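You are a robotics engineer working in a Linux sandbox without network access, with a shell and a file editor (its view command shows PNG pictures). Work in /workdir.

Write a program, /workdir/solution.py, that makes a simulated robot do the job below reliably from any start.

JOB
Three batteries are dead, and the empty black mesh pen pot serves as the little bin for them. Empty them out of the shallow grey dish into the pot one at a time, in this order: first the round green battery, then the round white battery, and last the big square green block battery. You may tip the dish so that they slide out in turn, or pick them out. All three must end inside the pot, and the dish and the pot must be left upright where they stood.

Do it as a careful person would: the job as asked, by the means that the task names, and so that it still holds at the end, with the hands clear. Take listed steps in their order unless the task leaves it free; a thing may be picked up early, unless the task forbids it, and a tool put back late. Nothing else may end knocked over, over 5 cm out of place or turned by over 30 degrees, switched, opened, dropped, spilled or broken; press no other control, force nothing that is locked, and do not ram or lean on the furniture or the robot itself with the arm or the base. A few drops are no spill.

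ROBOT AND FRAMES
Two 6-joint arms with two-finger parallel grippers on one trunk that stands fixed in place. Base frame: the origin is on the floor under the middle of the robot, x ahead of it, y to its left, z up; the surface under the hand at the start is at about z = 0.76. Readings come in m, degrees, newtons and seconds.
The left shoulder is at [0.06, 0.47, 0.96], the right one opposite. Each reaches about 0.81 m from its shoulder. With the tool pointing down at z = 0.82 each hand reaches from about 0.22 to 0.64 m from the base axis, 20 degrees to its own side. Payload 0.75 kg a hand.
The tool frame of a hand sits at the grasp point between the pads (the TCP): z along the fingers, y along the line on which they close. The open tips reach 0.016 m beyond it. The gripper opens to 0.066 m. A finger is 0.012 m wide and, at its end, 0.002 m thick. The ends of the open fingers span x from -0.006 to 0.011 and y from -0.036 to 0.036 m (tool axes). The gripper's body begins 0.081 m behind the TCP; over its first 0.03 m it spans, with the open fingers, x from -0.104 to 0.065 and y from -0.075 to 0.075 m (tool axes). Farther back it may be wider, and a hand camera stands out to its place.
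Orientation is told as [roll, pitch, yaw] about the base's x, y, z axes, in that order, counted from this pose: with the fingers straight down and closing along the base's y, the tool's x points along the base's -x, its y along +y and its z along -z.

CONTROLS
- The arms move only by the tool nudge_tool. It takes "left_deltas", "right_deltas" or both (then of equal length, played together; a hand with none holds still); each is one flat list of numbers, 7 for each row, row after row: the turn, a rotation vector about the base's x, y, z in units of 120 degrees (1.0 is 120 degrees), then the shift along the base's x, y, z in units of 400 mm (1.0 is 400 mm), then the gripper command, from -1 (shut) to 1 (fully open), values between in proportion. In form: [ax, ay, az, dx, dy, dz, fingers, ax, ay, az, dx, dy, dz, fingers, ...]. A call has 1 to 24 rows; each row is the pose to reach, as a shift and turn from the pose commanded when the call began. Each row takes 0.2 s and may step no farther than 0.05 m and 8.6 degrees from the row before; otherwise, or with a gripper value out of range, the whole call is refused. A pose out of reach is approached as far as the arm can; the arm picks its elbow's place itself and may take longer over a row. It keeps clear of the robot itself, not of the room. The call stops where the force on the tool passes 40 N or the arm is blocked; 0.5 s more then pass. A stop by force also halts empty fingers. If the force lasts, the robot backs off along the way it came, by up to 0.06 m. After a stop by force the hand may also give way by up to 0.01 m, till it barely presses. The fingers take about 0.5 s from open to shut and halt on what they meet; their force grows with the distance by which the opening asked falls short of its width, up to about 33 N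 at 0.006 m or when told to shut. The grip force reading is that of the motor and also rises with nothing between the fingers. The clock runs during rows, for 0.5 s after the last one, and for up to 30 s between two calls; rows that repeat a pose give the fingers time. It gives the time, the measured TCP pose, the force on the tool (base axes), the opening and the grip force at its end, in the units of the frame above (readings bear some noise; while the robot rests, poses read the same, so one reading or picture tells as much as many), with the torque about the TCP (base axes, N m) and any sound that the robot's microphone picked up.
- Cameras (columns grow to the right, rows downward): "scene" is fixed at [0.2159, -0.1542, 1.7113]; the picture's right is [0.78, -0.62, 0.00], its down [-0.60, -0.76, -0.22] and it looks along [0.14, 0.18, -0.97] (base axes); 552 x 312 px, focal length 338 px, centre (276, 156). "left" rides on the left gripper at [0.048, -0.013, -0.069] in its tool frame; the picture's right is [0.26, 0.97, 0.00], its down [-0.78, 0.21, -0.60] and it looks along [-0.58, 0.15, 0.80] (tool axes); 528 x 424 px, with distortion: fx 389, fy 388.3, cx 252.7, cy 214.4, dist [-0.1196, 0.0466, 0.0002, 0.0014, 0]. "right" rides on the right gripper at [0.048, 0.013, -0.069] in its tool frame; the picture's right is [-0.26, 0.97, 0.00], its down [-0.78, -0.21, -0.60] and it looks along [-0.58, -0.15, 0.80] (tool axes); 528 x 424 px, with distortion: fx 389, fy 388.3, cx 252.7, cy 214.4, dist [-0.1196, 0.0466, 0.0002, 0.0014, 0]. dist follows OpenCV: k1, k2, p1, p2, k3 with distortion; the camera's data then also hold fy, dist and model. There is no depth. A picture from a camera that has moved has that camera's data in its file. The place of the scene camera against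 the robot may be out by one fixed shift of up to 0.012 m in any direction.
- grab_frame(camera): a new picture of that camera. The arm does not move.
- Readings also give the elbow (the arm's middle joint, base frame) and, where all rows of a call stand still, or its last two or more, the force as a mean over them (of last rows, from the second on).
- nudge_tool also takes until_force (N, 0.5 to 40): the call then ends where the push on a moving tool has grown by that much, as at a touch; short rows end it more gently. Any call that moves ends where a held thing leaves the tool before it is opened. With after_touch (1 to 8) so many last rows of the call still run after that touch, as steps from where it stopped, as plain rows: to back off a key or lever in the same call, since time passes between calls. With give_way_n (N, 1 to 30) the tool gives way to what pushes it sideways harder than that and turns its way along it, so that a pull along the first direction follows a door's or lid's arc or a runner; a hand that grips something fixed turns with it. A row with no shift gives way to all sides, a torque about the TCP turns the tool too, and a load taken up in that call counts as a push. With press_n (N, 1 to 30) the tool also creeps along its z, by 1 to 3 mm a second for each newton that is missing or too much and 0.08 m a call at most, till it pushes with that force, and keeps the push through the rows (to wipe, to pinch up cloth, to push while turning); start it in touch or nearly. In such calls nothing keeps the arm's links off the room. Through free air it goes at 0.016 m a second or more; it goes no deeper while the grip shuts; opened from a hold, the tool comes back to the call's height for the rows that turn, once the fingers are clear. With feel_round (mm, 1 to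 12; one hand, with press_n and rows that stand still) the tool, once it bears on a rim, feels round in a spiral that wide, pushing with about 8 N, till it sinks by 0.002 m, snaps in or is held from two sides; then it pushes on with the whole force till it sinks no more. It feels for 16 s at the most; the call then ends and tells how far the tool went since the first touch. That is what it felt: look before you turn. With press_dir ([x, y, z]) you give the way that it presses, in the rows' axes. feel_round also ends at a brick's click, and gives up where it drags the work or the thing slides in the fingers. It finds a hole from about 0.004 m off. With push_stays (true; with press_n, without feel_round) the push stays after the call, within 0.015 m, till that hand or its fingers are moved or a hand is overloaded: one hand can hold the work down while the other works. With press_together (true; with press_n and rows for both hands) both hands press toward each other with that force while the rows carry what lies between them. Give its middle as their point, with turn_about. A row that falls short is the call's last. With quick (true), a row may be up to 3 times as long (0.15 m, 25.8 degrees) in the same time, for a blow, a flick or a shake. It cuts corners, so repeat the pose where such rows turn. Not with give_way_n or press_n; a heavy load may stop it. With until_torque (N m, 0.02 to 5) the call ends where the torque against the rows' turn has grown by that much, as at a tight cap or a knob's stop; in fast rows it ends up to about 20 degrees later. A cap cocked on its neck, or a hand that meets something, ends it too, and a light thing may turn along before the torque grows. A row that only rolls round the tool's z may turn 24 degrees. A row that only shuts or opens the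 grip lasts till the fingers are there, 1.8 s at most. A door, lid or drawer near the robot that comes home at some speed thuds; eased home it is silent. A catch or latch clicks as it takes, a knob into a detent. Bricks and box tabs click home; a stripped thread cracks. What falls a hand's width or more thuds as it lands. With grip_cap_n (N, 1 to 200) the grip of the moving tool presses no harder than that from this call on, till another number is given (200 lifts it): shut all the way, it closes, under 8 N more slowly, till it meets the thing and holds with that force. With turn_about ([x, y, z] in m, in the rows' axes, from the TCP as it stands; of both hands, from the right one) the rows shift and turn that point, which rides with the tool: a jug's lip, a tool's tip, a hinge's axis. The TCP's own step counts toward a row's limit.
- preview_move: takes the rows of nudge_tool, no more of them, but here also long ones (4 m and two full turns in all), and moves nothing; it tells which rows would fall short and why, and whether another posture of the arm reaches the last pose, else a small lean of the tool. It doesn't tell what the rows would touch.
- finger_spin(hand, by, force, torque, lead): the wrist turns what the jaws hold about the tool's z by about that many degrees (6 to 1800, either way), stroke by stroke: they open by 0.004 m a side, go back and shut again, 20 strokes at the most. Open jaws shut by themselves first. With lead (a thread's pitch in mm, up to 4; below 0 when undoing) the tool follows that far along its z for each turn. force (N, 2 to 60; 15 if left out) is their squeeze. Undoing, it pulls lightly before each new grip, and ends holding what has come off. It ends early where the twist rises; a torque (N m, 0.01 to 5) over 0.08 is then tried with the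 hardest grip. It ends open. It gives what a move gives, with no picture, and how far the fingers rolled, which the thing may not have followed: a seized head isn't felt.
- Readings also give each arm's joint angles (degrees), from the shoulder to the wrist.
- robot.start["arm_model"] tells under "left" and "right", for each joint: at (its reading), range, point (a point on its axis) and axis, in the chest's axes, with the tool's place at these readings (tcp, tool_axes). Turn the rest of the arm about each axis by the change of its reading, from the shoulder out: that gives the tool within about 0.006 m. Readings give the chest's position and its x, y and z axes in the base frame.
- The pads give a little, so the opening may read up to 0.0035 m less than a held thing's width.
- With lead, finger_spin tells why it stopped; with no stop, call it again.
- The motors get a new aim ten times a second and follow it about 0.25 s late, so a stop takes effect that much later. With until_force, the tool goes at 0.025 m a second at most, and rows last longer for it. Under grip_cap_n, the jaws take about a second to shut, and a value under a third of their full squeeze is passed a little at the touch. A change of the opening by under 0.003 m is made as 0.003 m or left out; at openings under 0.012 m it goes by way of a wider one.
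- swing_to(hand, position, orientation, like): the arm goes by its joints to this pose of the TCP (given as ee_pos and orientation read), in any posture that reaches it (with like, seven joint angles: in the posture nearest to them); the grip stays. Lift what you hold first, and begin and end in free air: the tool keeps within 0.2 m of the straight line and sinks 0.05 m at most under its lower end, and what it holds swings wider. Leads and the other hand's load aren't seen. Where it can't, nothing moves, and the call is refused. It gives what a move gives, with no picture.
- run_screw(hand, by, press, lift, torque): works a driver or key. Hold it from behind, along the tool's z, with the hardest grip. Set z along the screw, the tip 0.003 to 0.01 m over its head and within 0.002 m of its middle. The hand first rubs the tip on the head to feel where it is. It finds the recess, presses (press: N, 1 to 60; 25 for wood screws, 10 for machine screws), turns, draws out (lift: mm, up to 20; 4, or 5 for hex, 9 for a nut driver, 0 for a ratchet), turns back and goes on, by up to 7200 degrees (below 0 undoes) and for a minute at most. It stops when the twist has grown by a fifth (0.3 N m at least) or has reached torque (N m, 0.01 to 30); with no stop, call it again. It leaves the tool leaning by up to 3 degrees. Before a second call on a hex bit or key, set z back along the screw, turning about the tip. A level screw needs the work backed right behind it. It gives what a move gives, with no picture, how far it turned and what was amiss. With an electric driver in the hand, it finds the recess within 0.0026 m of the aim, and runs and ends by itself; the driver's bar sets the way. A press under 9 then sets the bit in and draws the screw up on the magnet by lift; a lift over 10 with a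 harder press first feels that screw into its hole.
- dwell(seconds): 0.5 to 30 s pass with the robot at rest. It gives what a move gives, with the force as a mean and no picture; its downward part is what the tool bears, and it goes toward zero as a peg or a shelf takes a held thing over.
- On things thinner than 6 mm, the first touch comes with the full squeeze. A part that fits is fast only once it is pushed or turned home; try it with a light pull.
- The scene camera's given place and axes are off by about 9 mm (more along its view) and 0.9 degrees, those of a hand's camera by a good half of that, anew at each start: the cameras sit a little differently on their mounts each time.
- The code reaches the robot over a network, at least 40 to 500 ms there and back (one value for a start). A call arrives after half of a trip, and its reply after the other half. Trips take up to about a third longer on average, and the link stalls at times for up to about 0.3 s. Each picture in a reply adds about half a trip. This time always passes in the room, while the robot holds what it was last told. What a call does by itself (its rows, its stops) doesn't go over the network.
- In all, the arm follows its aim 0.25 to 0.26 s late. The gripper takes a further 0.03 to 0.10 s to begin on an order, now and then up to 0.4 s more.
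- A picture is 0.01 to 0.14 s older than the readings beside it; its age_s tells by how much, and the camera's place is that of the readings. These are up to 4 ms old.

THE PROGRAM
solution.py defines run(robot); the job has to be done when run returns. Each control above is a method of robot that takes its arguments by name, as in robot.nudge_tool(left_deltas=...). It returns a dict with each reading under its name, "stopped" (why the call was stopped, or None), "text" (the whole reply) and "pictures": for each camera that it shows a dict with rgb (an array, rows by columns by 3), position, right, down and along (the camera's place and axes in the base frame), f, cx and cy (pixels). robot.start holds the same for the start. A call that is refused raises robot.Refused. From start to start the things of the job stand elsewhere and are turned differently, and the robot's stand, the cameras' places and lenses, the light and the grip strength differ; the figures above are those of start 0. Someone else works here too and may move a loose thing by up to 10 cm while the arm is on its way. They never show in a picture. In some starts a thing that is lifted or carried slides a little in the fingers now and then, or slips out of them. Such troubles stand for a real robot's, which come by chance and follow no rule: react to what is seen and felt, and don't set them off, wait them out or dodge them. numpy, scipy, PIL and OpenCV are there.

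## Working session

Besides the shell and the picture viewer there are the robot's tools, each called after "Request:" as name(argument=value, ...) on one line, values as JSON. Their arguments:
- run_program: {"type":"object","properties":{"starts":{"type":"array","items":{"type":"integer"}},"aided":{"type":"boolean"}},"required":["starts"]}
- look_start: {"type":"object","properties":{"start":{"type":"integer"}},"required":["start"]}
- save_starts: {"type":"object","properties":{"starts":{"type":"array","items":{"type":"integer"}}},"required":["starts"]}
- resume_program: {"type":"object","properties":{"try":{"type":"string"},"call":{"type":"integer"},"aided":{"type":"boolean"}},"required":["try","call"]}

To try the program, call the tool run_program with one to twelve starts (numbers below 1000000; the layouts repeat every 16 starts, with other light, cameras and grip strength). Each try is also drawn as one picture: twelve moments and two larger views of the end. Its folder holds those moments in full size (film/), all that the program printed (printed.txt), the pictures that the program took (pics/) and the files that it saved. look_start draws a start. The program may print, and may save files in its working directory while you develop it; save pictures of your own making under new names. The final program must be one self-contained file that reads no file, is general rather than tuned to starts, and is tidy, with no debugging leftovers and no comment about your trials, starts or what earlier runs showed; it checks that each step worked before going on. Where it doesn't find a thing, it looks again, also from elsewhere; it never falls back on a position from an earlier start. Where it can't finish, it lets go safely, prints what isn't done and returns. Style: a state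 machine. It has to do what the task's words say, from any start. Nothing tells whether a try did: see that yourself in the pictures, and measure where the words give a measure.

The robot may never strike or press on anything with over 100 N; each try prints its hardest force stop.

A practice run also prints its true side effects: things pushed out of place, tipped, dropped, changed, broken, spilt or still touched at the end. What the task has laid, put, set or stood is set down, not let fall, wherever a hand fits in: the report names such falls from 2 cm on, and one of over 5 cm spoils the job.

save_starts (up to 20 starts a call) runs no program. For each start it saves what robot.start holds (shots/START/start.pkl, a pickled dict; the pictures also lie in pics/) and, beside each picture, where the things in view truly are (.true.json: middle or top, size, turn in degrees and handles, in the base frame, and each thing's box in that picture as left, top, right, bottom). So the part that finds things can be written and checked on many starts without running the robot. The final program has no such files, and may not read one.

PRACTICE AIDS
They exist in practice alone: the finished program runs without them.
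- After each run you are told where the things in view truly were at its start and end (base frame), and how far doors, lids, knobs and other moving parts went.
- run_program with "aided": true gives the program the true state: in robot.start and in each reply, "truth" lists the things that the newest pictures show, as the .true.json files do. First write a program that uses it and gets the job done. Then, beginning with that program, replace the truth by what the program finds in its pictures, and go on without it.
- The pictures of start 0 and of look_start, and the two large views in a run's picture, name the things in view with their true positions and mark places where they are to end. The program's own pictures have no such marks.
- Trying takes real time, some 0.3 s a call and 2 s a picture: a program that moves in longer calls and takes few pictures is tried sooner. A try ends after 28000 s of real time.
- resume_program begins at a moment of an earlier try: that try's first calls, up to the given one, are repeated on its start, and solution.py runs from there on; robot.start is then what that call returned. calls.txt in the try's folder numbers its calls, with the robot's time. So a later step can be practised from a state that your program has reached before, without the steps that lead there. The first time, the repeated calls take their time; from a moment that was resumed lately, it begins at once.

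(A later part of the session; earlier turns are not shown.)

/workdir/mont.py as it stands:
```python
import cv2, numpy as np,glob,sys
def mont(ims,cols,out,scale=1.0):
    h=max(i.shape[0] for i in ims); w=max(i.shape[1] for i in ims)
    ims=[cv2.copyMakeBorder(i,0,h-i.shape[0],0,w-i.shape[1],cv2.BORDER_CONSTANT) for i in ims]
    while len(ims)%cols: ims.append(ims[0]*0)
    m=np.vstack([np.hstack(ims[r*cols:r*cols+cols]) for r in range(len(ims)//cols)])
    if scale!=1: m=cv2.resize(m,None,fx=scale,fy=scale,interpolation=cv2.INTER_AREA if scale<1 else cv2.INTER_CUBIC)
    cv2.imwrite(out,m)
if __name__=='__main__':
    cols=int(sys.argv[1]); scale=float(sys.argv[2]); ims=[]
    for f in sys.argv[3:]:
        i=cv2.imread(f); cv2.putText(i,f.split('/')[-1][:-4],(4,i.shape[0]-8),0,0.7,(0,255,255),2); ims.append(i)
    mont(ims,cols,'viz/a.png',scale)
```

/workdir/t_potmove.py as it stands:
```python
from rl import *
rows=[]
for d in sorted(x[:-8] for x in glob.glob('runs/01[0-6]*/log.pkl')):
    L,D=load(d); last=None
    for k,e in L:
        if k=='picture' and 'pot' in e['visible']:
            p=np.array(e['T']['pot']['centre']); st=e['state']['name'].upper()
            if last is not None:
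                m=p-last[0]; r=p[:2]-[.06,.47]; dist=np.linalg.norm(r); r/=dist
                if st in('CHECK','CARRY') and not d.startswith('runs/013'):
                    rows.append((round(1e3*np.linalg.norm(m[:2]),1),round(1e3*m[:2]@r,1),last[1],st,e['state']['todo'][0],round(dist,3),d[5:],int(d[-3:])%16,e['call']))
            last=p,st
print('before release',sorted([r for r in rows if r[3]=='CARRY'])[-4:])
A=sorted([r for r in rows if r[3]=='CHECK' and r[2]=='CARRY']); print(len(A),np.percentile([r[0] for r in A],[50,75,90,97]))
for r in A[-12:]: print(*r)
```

```bash
cd /workdir; sed -i "s#runs/01\[0-6\]\*/log.pkl')#runs/01[4-6]*/log.pkl')+glob.glob('runs/021*/log.pkl')#" t_potmove.py && python3 t_potmove.py && python3 - <<'E'
import cv2,sys
sys.path.insert(0,'.')
from mont import mont
ims=[cv2.imread(f'runs/023_start415/pics/{n:03d}_left.png') for n in (27,29,34,52,54,59)]
import glob
fs=sorted(glob.glob('runs/023_start415/pics/*_left.png'))
print([f[-12:-9] for f in fs])
mont([cv2.imread(f) for f in fs[6:10]+fs[14:18]],4,'viz/b.png',0.6)
E
```

```text
before release [(np.float64(0.0), np.float64(0.0), 'FIND_POT', 'CARRY', 'white', np.float64(0.722), '021_start315', 11, 42), (np.float64(0.0), np.float64(0.0), 'FIND_POT', 'CARRY', 'white', np.float64(0.734), '021_start311', 7, 42), (np.float64(0.0), np.float64(0.0), 'FIND_POT', 'CARRY', 'white', np.float64(0.735), '021_start327', 7, 65), (np.float64(1.4), np.float64(1.4), 'CARRY', 'CARRY', 'green', np.float64(0.707), '016_start174', 14, 36)]
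71 [1. 2. 3. 5.]
2.2 1.5 CARRY CHECK white 0.723 021_start315 11 48
3.0 -1.2 CARRY CHECK block 0.668 014_start150 6 122
3.0 2.5 CARRY CHECK green 0.617 015_start161 1 70
3.0 2.7 CARRY CHECK green 0.71 021_start320 0 27
3.0 2.7 CARRY CHECK white 0.659 014_start153 9 110
3.6 -0.2 CARRY CHECK green 0.679 014_start147 3 52
4.1 2.6 CARRY CHECK green 0.709 021_start318 14 27
4.1 4.0 CARRY CHECK green 0.682 016_start173 13 56
4.1 4.1 CARRY CHECK green 0.722 021_start315 11 27
5.1 4.2 CARRY CHECK white 0.74 021_start327 7 71
6.3 4.7 CARRY CHECK green 0.734 021_start311 7 27
7.3 5.6 CARRY CHECK green 0.735 021_start327 7 27
['000', '007', '010', '013', '016', '018', '025', '027', '029', '034', '037', '040', '043', '045', '050', '052', '054', '059', '062', '065', '068', '070', '075', '077', '079', '084']
```

View /workdir/viz/b.png

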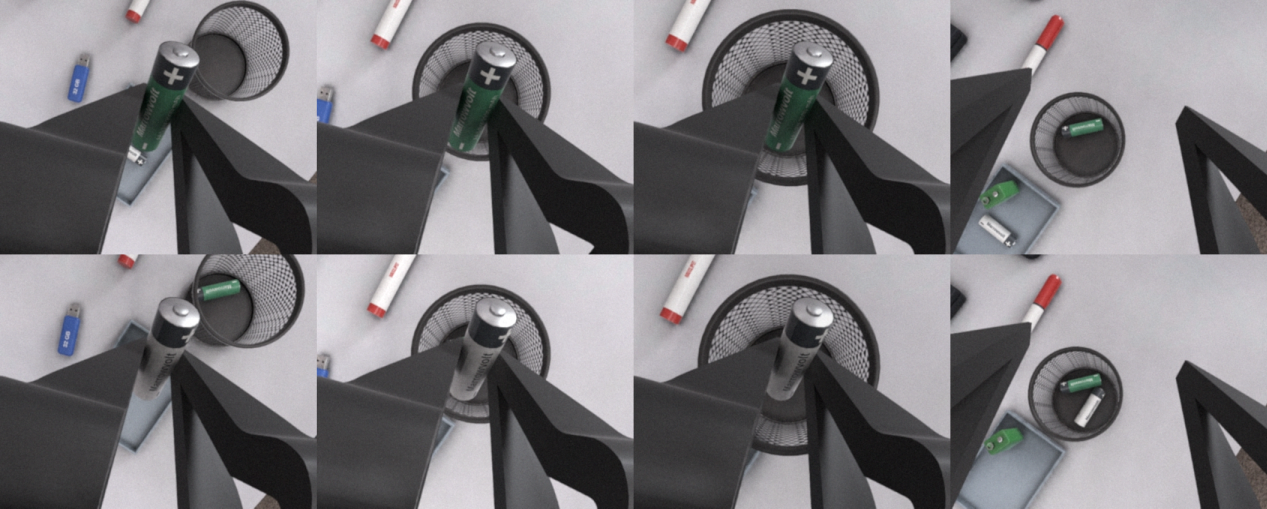

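Request:
run_program(starts=[13016,14025,15034,16043,17052,18061,19070,20079,21080,22089,23098,24107])

```text
start 13016: the program ran to its end; ended at 111 s after 73 calls; force stops 0; side effects: none; picture: runs/024_start13016/film.png
truly, at the start (base frame, m): green rechargeable battery middle [0.419, 0.14, 0.77], turned -90.0 degrees; pen pot middle [0.365, -0.136, 0.809], turned -144.0 degrees; white rechargeable battery middle [0.419, 0.103, 0.77], turned -90.0 degrees; block battery middle [0.399, 0.059, 0.787], turned -37.0 degrees; battery dish middle [0.42, 0.1, 0.766], turned -90.0 degrees; marker pen middle [0.515, -0.1, 0.769], turned -82.0 degrees; usb stick middle [0.52, 0.06, 0.764], turned -70.0 degrees; racing game disc middle [0.56, 0.285, 0.764], turned -113.0 degrees; racing game case middle [0.564, 0.285, 0.764], turned -93.0 degrees; racing game case lid middle [0.659, 0.28, 0.83], turned to 115.0 degrees (shut 0.0, open 115.0); puzzle game disc middle [0.552, 0.432, 0.764], turned -84.0 degrees; puzzle game case middle [0.556, 0.432, 0.764], turned -89.0 degrees; puzzle game case lid middle [0.643, 0.434, 0.833], turned to 108.0 degrees (shut 0.0, open 115.0); battery charger middle [0.67, -0.04, 0.773], turned -90.0 degrees; gamepad charging plate middle [0.64, -0.27, 0.766], turned -90.0 degrees
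truly, at the end (base frame, m): green rechargeable battery middle [0.349, -0.14, 0.771], turned 7.0 degrees; pen pot middle [0.365, -0.135, 0.809], turned -144.0 degrees; white rechargeable battery middle [0.385, -0.138, 0.771], turned -8.0 degrees; block battery middle [0.353, -0.142, 0.787], turned 53.0 degrees; mug middle [0.53, -0.48, 0.807], turned -120.0 degrees
truly, parts that move: racing game case lid turns from 0 (shut) to 115 (open) degrees: 115 at the start, 115 to 115 on the way, 115 at the end; puzzle game case lid turns from 0 (shut) to 115 (open) degrees: 108 at the start, 108 to 108 on the way, 108 at the end; microphone talk button slides from 0 (shut) to 1 (open) mm: -0 at the start, -0 to -0 on the way, -0 at the end
The round green battery is in the pot.
The round white battery is in the pot.
The green block battery is in the pot.

start 14025: the program ran to its end; ended at 104 s after 71 calls; force stops 0; side effects: none; picture: runs/024_start14025/film.png
truly, at the start (base frame, m): green rechargeable battery middle [0.469, 0.09, 0.77], turned -90.0 degrees; pen pot middle [0.358, -0.114, 0.809], turned -45.0 degrees; white rechargeable battery middle [0.469, 0.053, 0.77], turned -90.0 degrees; block battery middle [0.47, 0.012, 0.787], turned -90.0 degrees; marker pen middle [0.565, -0.15, 0.769], turned -82.0 degrees; battery dish middle [0.47, 0.05, 0.766], turned -90.0 degrees; usb stick middle [0.57, 0.01, 0.764], turned -70.0 degrees
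truly, at the end (base frame, m): green rechargeable battery middle [0.37, -0.131, 0.771], turned -53.0 degrees; pen pot middle [0.359, -0.116, 0.809], turned -44.0 degrees; white rechargeable battery middle [0.342, -0.106, 0.771], turned 149.0 degrees; block battery middle [0.349, -0.107, 0.789], turned -117.0 degrees
truly, parts that move: racing game case lid turns from 0 (shut) to 115 (open) degrees: 115 at the start, 115 to 115 on the way, 115 at the end; puzzle game case lid turns from 0 (shut) to 115 (open) degrees: 108 at the start, 108 to 108 on the way, 108 at the end; microphone talk button slides from 0 (shut) to 1 (open) mm: -0 at the start, -0 to -0 on the way, -0 at the end
The round green battery is in the pot.
The round white battery is in the pot.
The green block battery is in the pot.

start 15034: the program ran to its end; ended at 139 s after 82 calls; force stops 0; side effects: none; picture: runs/024_start15034/film.png
truly, at the start (base frame, m): green rechargeable battery middle [0.419, 0.14, 0.77], turned -90.0 degrees; pen pot middle [0.38, -0.157, 0.809], turned 78.0 degrees; white rechargeable battery middle [0.419, 0.103, 0.77], turned -90.0 degrees; block battery middle [0.397, 0.053, 0.787], turned -146.0 degrees; battery dish middle [0.42, 0.1, 0.766], turned -90.0 degrees; marker pen middle [0.515, -0.1, 0.769], turned -82.0 degrees; usb stick middle [0.52, 0.06, 0.764], turned -70.0 degrees; racing game disc middle [0.56, 0.285, 0.764], turned -113.0 degrees; racing game case middle [0.564, 0.285, 0.764], turned -93.0 degrees; racing game case lid middle [0.659, 0.28, 0.83], turned to 115.0 degrees (shut 0.0, open 115.0); gamepad charging plate middle [0.64, -0.27, 0.766], turned -90.0 degrees
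truly, at the end (base frame, m): green rechargeable battery middle [0.398, -0.16, 0.771], turned 10.0 degrees; pen pot middle [0.379, -0.163, 0.809], turned 80.0 degrees; white rechargeable battery middle [0.363, -0.175, 0.771], turned -145.0 degrees; block battery middle [0.374, -0.154, 0.779], turned 21.0 degrees; mug middle [0.53, -0.48, 0.807], turned -120.0 degrees; puzzle game disc middle [0.552, 0.432, 0.764], turned -84.0 degrees
truly, parts that move: racing game case lid turns from 0 (shut) to 115 (open) degrees: 115 at the start, 115 to 115 on the way, 115 at the end; puzzle game case lid turns from 0 (shut) to 115 (open) degrees: 108 at the start, 108 to 108 on the way, 108 at the end; microphone talk button slides from 0 (shut) to 1 (open) mm: -0 at the start, -0 to -0 on the way, -0 at the end
Setback: the battery slipped out of the fingers.
The round green battery is in the pot.
The round white battery is in the pot.
The green block battery is in the pot.

start 16043: the program ran to its end; ended at 107 s after 71 calls; force stops 0; side effects: none; picture: runs/024_start16043/film.png
truly, at the start (base frame, m): green rechargeable battery middle [0.419, 0.142, 0.77], turned -90.0 degrees; pen pot middle [0.339, -0.191, 0.809], turned 86.0 degrees; white rechargeable battery middle [0.419, 0.105, 0.77], turned -90.0 degrees; block battery middle [0.451, 0.052, 0.787], turned 88.0 degrees; marker pen middle [0.515, -0.1, 0.769], turned -82.0 degrees; battery dish middle [0.42, 0.099, 0.766], turned -90.0 degrees; usb stick middle [0.52, 0.06, 0.764], turned -70.0 degrees; battery charger middle [0.67, -0.04, 0.773], turned -90.0 degrees; racing game disc middle [0.56, 0.285, 0.764], turned -113.0 degrees; gamepad charging plate middle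 [0.64, -0.27, 0.766], turned -90.0 degrees; racing game case middle [0.564, 0.285, 0.764], turned -93.0 degrees
truly, at the end (base frame, m): green rechargeable battery middle [0.324, -0.201, 0.771], turned -173.0 degrees; pen pot middle [0.344, -0.199, 0.809], turned 85.0 degrees; white rechargeable battery middle [0.358, -0.203, 0.771], turned 177.0 degrees; block battery middle [0.344, -0.19, 0.78], turned -178.0 degrees; mug middle [0.53, -0.48, 0.807], turned -120.0 degrees
truly, parts that move: racing game case lid turns from 0 (shut) to 115 (open) degrees: 115 at the start, 115 to 115 on the way, 115 at the end; puzzle game case lid turns from 0 (shut) to 115 (open) degrees: 108 at the start, 108 to 108 on the way, 108 at the end; microphone talk button slides from 0 (shut) to 1 (open) mm: -0 at the start, -0 to -0 on the way, -0 at the end
The round green battery is in the pot.
The round white battery is in the pot.
The green block battery is in the pot.

start 17052: the program ran to its end; ended at 186 s after 125 calls; force stops 0; side effects: none; picture: runs/024_start17052/film.png
truly, at the start (base frame, m): green rechargeable battery middle [0.469, 0.14, 0.77], turned -90.0 degrees; pen pot middle [0.368, -0.082, 0.809], turned 150.0 degrees; white rechargeable battery middle [0.469, 0.103, 0.77], turned -90.0 degrees; block battery middle [0.497, 0.063, 0.787], turned 16.0 degrees; battery dish middle [0.47, 0.1, 0.766], turned -90.0 degrees; usb stick middle [0.57, 0.06, 0.764], turned -70.0 degrees; marker pen middle [0.565, -0.1, 0.769], turned -82.0 degrees; racing game disc middle [0.61, 0.285, 0.764], turned -113.0 degrees; racing game case middle [0.614, 0.285, 0.764], turned -93.0 degrees
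truly, at the end (base frame, m): green rechargeable battery middle [0.384, -0.096, 0.771], turned 155.0 degrees; pen pot middle [0.367, -0.088, 0.809], turned 150.0 degrees; white rechargeable battery middle [0.349, -0.095, 0.771], turned 22.0 degrees; block battery middle [0.366, -0.077, 0.782], turned 90.0 degrees; mug middle [0.58, -0.48, 0.807], turned -120.0 degrees
truly, parts that move: racing game case lid turns from 0 (shut) to 115 (open) degrees: 115 at the start, 115 to 115 on the way, 115 at the end; puzzle game case lid turns from 0 (shut) to 115 (open) degrees: 108 at the start, 108 to 108 on the way, 108 at the end; microphone talk button slides from 0 (shut) to 1 (open) mm: -0 at the start, -0 to -0 on the way, -0 at the end
Setback: the battery slipped out of the fingers.
Setback: the battery slipped out of the fingers.
Setback: the battery slipped out of the fingers.
The round green battery is in the pot.
Setback: the battery slipped out of the fingers.
The round white battery is in the pot.
The green block battery is in the pot.

start 18061: the program ran to its end; ended at 94 s after 70 calls; force stops 0; side effects: none; picture: runs/024_start18061/film.png
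truly, at the start (base frame, m): green rechargeable battery middle [0.419, 0.14, 0.77], turned -90.0 degrees; pen pot middle [0.366, -0.135, 0.809], turned 179.0 degrees; white rechargeable battery middle [0.419, 0.103, 0.77], turned -90.0 degrees; block battery middle [0.445, 0.059, 0.787], turned -120.0 degrees; battery dish middle [0.42, 0.1, 0.766], turned -90.0 degrees; marker pen middle [0.515, -0.1, 0.769], turned -82.0 degrees; usb stick middle [0.52, 0.06, 0.764], turned -70.0 degrees; racing game disc middle [0.56, 0.285, 0.764], turned -113.0 degrees; racing game case middle [0.564, 0.285, 0.764], turned -93.0 degrees; racing game case lid middle [0.659, 0.28, 0.83], turned to 115.0 degrees (shut 0.0, open 115.0); gamepad charging plate middle [0.64, -0.27, 0.766], turned -90.0 degrees; battery charger middle [0.67, -0.04, 0.773], turned -90.0 degrees
truly, at the end (base frame, m): green rechargeable battery middle [0.351, -0.139, 0.771], turned -162.0 degrees; pen pot middle [0.366, -0.135, 0.809], turned 179.0 degrees; white rechargeable battery middle [0.367, -0.143, 0.771], turned 18.0 degrees; block battery middle [0.376, -0.126, 0.781], turned 41.0 degrees; mug middle [0.53, -0.48, 0.807], turned -120.0 degrees
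truly, parts that move: racing game case lid turns from 0 (shut) to 115 (open) degrees: 115 at the start, 115 to 115 on the way, 115 at the end; puzzle game case lid turns from 0 (shut) to 115 (open) degrees: 108 at the start, 108 to 108 on the way, 108 at the end; microphone talk button slides from 0 (shut) to 1 (open) mm: -0 at the start, -0 to -0 on the way, -0 at the end
The round green battery is in the pot.
The round white battery is in the pot.
The green block battery is in the pot.

start 19070: the program ran to its end; ended at 97 s after 71 calls; force stops 0; side effects: none; picture: runs/024_start19070/film.png
truly, at the start (base frame, m): green rechargeable battery middle [0.469, 0.09, 0.77], turned -90.0 degrees; pen pot middle [0.478, -0.099, 0.809], turned -75.0 degrees; white rechargeable battery middle [0.469, 0.053, 0.77], turned -90.0 degrees; block battery middle [0.486, 0.015, 0.787], turned 141.0 degrees; battery dish middle [0.47, 0.05, 0.766], turned -90.0 degrees; usb stick middle [0.57, 0.01, 0.764], turned -70.0 degrees; racing game disc middle [0.61, 0.235, 0.764], turned -113.0 degrees; racing game case middle [0.614, 0.235, 0.764], turned -93.0 degrees; marker pen middle [0.565, -0.15, 0.769], turned -82.0 degrees; racing game case lid middle [0.709, 0.23, 0.83], turned to 115.0 degrees (shut 0.0, open 115.0)
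truly, at the end (base frame, m): green rechargeable battery middle [0.478, -0.099, 0.771], turned -109.0 degrees; pen pot middle [0.476, -0.105, 0.809], turned -74.0 degrees; white rechargeable battery middle [0.478, -0.116, 0.779], turned 172.0 degrees; block battery middle [0.466, -0.103, 0.791], turned -25.0 degrees
truly, parts that move: racing game case lid turns from 0 (shut) to 115 (open) degrees: 115 at the start, 115 to 115 on the way, 115 at the end; puzzle game case lid turns from 0 (shut) to 115 (open) degrees: 108 at the start, 108 to 108 on the way, 108 at the end; microphone talk button slides from 0 (shut) to 1 (open) mm: -0 at the start, -0 to -0 on the way, -0 at the end
The round green battery is in the pot.
The round white battery is in the pot.
The green block battery is in the pot.

start 20079: the program ran to its end; ended at 114 s after 70 calls; force stops 0; side effects: none; picture: runs/024_start20079/film.png
truly, at the start (base frame, m): green rechargeable battery middle [0.469, 0.09, 0.77], turned -90.0 degrees; pen pot middle [0.445, -0.095, 0.809], turned -88.0 degrees; white rechargeable battery middle [0.469, 0.053, 0.77], turned -90.0 degrees; block battery middle [0.49, 0.01, 0.787], turned 69.0 degrees; battery dish middle [0.47, 0.05, 0.766], turned -90.0 degrees; marker pen middle [0.565, -0.15, 0.769], turned -82.0 degrees; racing game disc middle [0.61, 0.235, 0.764], turned -113.0 degrees; racing game case middle [0.614, 0.235, 0.764], turned -93.0 degrees; usb stick middle [0.57, 0.01, 0.764], turned -70.0 degrees; racing game case lid middle [0.709, 0.23, 0.83], turned to 115.0 degrees (shut 0.0, open 115.0); puzzle game disc middle [0.602, 0.382, 0.764], turned -84.0 degrees; puzzle game case middle [0.606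, 0.382, 0.764], turned -89.0 degrees; puzzle game case lid middle [0.693, 0.384, 0.833], turned to 108.0 degrees (shut 0.0, open 115.0)
truly, at the end (base frame, m): green rechargeable battery middle [0.45, -0.081, 0.771], turned -104.0 degrees; pen pot middle [0.445, -0.101, 0.809], turned -88.0 degrees; white rechargeable battery middle [0.457, -0.103, 0.778], turned 19.0 degrees; block battery middle [0.428, -0.11, 0.777], turned 93.0 degrees
truly, parts that move: racing game case lid turns from 0 (shut) to 115 (open) degrees: 115 at the start, 115 to 115 on the way, 115 at the end; puzzle game case lid turns from 0 (shut) to 115 (open) degrees: 108 at the start, 108 to 108 on the way, 108 at the end; microphone talk button slides from 0 (shut) to 1 (open) mm: -0 at the start, -0 to -0 on the way, -0 at the end
The round green battery is in the pot.
The round white battery is in the pot.
The green block battery is in the pot.

start 21080: the program ran to its end; ended at 109 s after 72 calls; force stops 0; side effects: none; picture: runs/024_start21080/film.png
truly, at the start (base frame, m): green rechargeable battery middle [0.419, 0.14, 0.77], turned -90.0 degrees; pen pot middle [0.365, -0.136, 0.809], turned -144.0 degrees; white rechargeable battery middle [0.419, 0.103, 0.77], turned -90.0 degrees; block battery middle [0.399, 0.059, 0.787], turned -37.0 degrees; racing game disc middle [0.56, 0.285, 0.764], turned -113.0 degrees; racing game case middle [0.564, 0.285, 0.764], turned -93.0 degrees; racing game case lid middle [0.659, 0.28, 0.83], turned to 115.0 degrees (shut 0.0, open 115.0); battery dish middle [0.42, 0.1, 0.766], turned -90.0 degrees; puzzle game case lid middle [0.643, 0.434, 0.833], turned to 108.0 degrees (shut 0.0, open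 115.0); puzzle game disc middle [0.552, 0.432, 0.764], turned -84.0 degrees; puzzle game case middle [0.556, 0.432, 0.764], turned -89.0 degrees; usb stick middle [0.52, 0.06, 0.764], turned -70.0 degrees; marker pen middle [0.515, -0.1, 0.769], turned -82.0 degrees; flying game disc middle [0.566, 0.579, 0.764], turned -56.0 degrees; flying game case middle [0.57, 0.579, 0.764], turned -86.0 degrees; flying game case lid middle [0.661, 0.586, 0.832], turned to 112.0 degrees (shut 0.0, open 115.0)
truly, at the end (base frame, m): green rechargeable battery middle [0.353, -0.136, 0.771], turned 28.0 degrees; pen pot middle [0.365, -0.136, 0.809], turned -145.0 degrees; white rechargeable battery middle [0.382, -0.146, 0.776], turned 136.0 degrees; block battery middle [0.374, -0.126, 0.782], turned -139.0 degrees; mug middle [0.53, -0.48, 0.807], turned -120.0 degrees
truly, parts that move: racing game case lid turns from 0 (shut) to 115 (open) degrees: 115 at the start, 115 to 115 on the way, 115 at the end; puzzle game case lid turns from 0 (shut) to 115 (open) degrees: 108 at the start, 108 to 108 on the way, 108 at the end; flying game case lid turns from 0 (shut) to 115 (open) degrees: 112 at the start, 112 to 112 on the way, 112 at the end; microphone talk button slides from 0 (shut) to 1 (open) mm: -0 at the start, -0 to -0 on the way, -0 at the end
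The round green battery is in the pot.
The round white battery is in the pot.
The green block battery is in the pot.

start 22089: the program ran to its end; ended at 94 s after 70 calls; force stops 0; side effects: none; picture: runs/024_start22089/film.png
truly, at the start (base frame, m): green rechargeable battery middle [0.469, 0.09, 0.77], turned -90.0 degrees; pen pot middle [0.358, -0.114, 0.809], turned -45.0 degrees; white rechargeable battery middle [0.469, 0.053, 0.77], turned -90.0 degrees; block battery middle [0.47, 0.012, 0.787], turned -90.0 degrees; battery dish middle [0.47, 0.05, 0.766], turned -90.0 degrees; marker pen middle [0.565, -0.15, 0.769], turned -82.0 degrees; usb stick middle [0.57, 0.01, 0.764], turned -70.0 degrees; racing game disc middle [0.61, 0.235, 0.764], turned -113.0 degrees; racing game case middle [0.614, 0.235, 0.764], turned -93.0 degrees
truly, at the end (base frame, m): green rechargeable battery middle [0.342, -0.111, 0.771], turned -20.0 degrees; pen pot middle [0.359, -0.117, 0.809], turned -46.0 degrees; white rechargeable battery middle [0.375, -0.128, 0.771], turned 147.0 degrees; block battery middle [0.37, -0.114, 0.785], turned -109.0 degrees
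truly, parts that move: racing game case lid turns from 0 (shut) to 115 (open) degrees: 115 at the start, 115 to 115 on the way, 115 at the end; puzzle game case lid turns from 0 (shut) to 115 (open) degrees: 108 at the start, 108 to 108 on the way, 108 at the end; microphone talk button slides from 0 (shut) to 1 (open) mm: -0 at the start, -0 to -0 on the way, -0 at the end
The round green battery is in the pot.
The round white battery is in the pot.
The green block battery is in the pot.

start 23098: the program ran to its end; ended at 129 s after 72 calls; force stops 0; side effects: none; picture: runs/024_start23098/film.png
truly, at the start (base frame, m): green rechargeable battery middle [0.419, 0.14, 0.77], turned -90.0 degrees; pen pot middle [0.38, -0.157, 0.809], turned 78.0 degrees; white rechargeable battery middle [0.419, 0.103, 0.77], turned -90.0 degrees; block battery middle [0.397, 0.053, 0.787], turned -146.0 degrees; battery dish middle [0.42, 0.1, 0.766], turned -90.0 degrees; marker pen middle [0.515, -0.1, 0.769], turned -82.0 degrees; usb stick middle [0.52, 0.06, 0.764], turned -70.0 degrees; racing game disc middle [0.56, 0.285, 0.764], turned -113.0 degrees; racing game case middle [0.564, 0.285, 0.764], turned -93.0 degrees; racing game case lid middle [0.659, 0.28, 0.83], turned to 115.0 degrees (shut 0.0, open 115.0); puzzle game disc middle [0.552, 0.432, 0.764], turned -84.0 degrees; puzzle game case middle [0.556, 0.432, 0.764], turned -89.0 degrees; puzzle game case lid middle [0.643, 0.433, 0.833], turned to 108.0 degrees (shut 0.0, open 115.0); battery charger middle [0.67, -0.04, 0.773], turned -90.0 degrees; gamepad charging plate middle [0.64, -0.27, 0.766], turned -90.0 degrees
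truly, at the end (base frame, m): green rechargeable battery middle [0.399, -0.156, 0.771], turned -179.0 degrees; pen pot middle [0.38, -0.157, 0.809], turned 79.0 degrees; white rechargeable battery middle [0.385, -0.153, 0.771], turned 1.0 degrees; block battery middle [0.364, -0.165, 0.784], turned 127.0 degrees; mug middle [0.53, -0.48, 0.807], turned -120.0 degrees; puzzle game disc middle [0.552, 0.432, 0.764], turned -84.0 degrees
truly, parts that move: racing game case lid turns from 0 (shut) to 115 (open) degrees: 115 at the start, 115 to 115 on the way, 115 at the end; puzzle game case lid turns from 0 (shut) to 115 (open) degrees: 108 at the start, 108 to 108 on the way, 108 at the end; microphone talk button slides from 0 (shut) to 1 (open) mm: -0 at the start, -0 to -0 on the way, -0 at the end
The round green battery is in the pot.
The round white battery is in the pot.
The green block battery is in the pot.

start 24107: the program ran to its end; ended at 101 s after 70 calls; force stops 0; side effects: none; picture: runs/024_start24107/film.png
truly, at the start (base frame, m): green rechargeable battery middle [0.419, 0.142, 0.77], turned -90.0 degrees; pen pot middle [0.339, -0.191, 0.809], turned 86.0 degrees; white rechargeable battery middle [0.419, 0.105, 0.77], turned -90.0 degrees; block battery middle [0.451, 0.052, 0.787], turned 88.0 degrees; battery dish middle [0.42, 0.099, 0.766], turned -90.0 degrees; marker pen middle [0.515, -0.1, 0.769], turned -82.0 degrees; usb stick middle [0.52, 0.06, 0.764], turned -70.0 degrees; racing game disc middle [0.56, 0.285, 0.764], turned -113.0 degrees; racing game case middle [0.564, 0.285, 0.764], turned -93.0 degrees; racing game case lid middle [0.659, 0.28, 0.83], turned to 115.0 degrees (shut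 0.0, open 115.0); battery charger middle [0.67, -0.04, 0.773], turned -90.0 degrees; gamepad charging plate middle [0.64, -0.27, 0.766], turned -90.0 degrees
truly, at the end (base frame, m): green rechargeable battery middle [0.321, -0.195, 0.771], turned -176.0 degrees; pen pot middle [0.34, -0.193, 0.809], turned 86.0 degrees; white rechargeable battery middle [0.358, -0.196, 0.771], turned 173.0 degrees; block battery middle [0.343, -0.183, 0.777], turned -80.0 degrees; mug middle [0.53, -0.48, 0.807], turned -120.0 degrees
truly, parts that move: racing game case lid turns from 0 (shut) to 115 (open) degrees: 115 at the start, 115 to 115 on the way, 115 at the end; puzzle game case lid turns from 0 (shut) to 115 (open) degrees: 108 at the start, 108 to 108 on the way, 108 at the end; microphone talk button slides from 0 (shut) to 1 (open) mm: -0 at the start, -0 to -0 on the way, -0 at the end
The round green battery is in the pot.
The round white battery is in the pot.
The green block battery is in the pot.
```

```bash
cd /workdir && python3 - <<'E'
import cv2,glob
from mont import mont
fs=sorted(glob.glob('runs/024_start17052/pics/*_left.png'))
print([f[-12:-9] for f in fs])
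ims=[]
for f in fs[2:26]:
    im=cv2.imread(f); cv2.putText(im,f[-12:-9],(4,410),0,1.4,(0,255,255),3); ims.append(im)
mont(ims,6,'viz/b.png',0.45)
E
sed -n 10,66p runs/024_start17052/calls.txt | awk '{printf "%s:%s%s ", $1,$2,substr($4,1,1)}'
```

```text
['000', '007', '010', '013', '016', '018', '024', '028', '030', '032', '040', '045', '047', '050', '057', '060', '063', '065', '072', '074', '076', '081', '084', '087', '090', '092', '099', '103', '105', '107', '112', '115', '117', '121', '125', '128', '131', '133', '139', '141', '143', '148']
10:19.3n 11:19.4g 12:21.3n 13:21.4g 14:23.0n 15:23.1g 16:24.7n 17:26.2n 18:28.7n 19:29.9n 20:30.1g 21:33.1n 22:34.5n 23:34.6g 24:36.6n 25:36.8g 26:38.4n 27:38.5g 28:39.9n 29:41.2n 30:42.6n 31:44.9n 32:46.3n 33:46.5g 34:53.6n 35:54.5n 36:55.9n 37:56.1g 38:57.9n 39:58.1g 40:59.7n 41:59.8g 42:61.2n 43:62.6n 44:65.0n 45:70.4n 46:70.6g 47:73.9n 48:75.4n 49:75.5g 50:77.3n 51:77.5g 52:79.0n 53:79.2g 54:80.6n 55:81.8n 56:83.3n 57:88.5n 58:88.7g 59:90.6n 60:90.8g 61:92.5n 62:92.7g 63:94.2n 64:95.6n 65:96.9n 66:97.0g 
```

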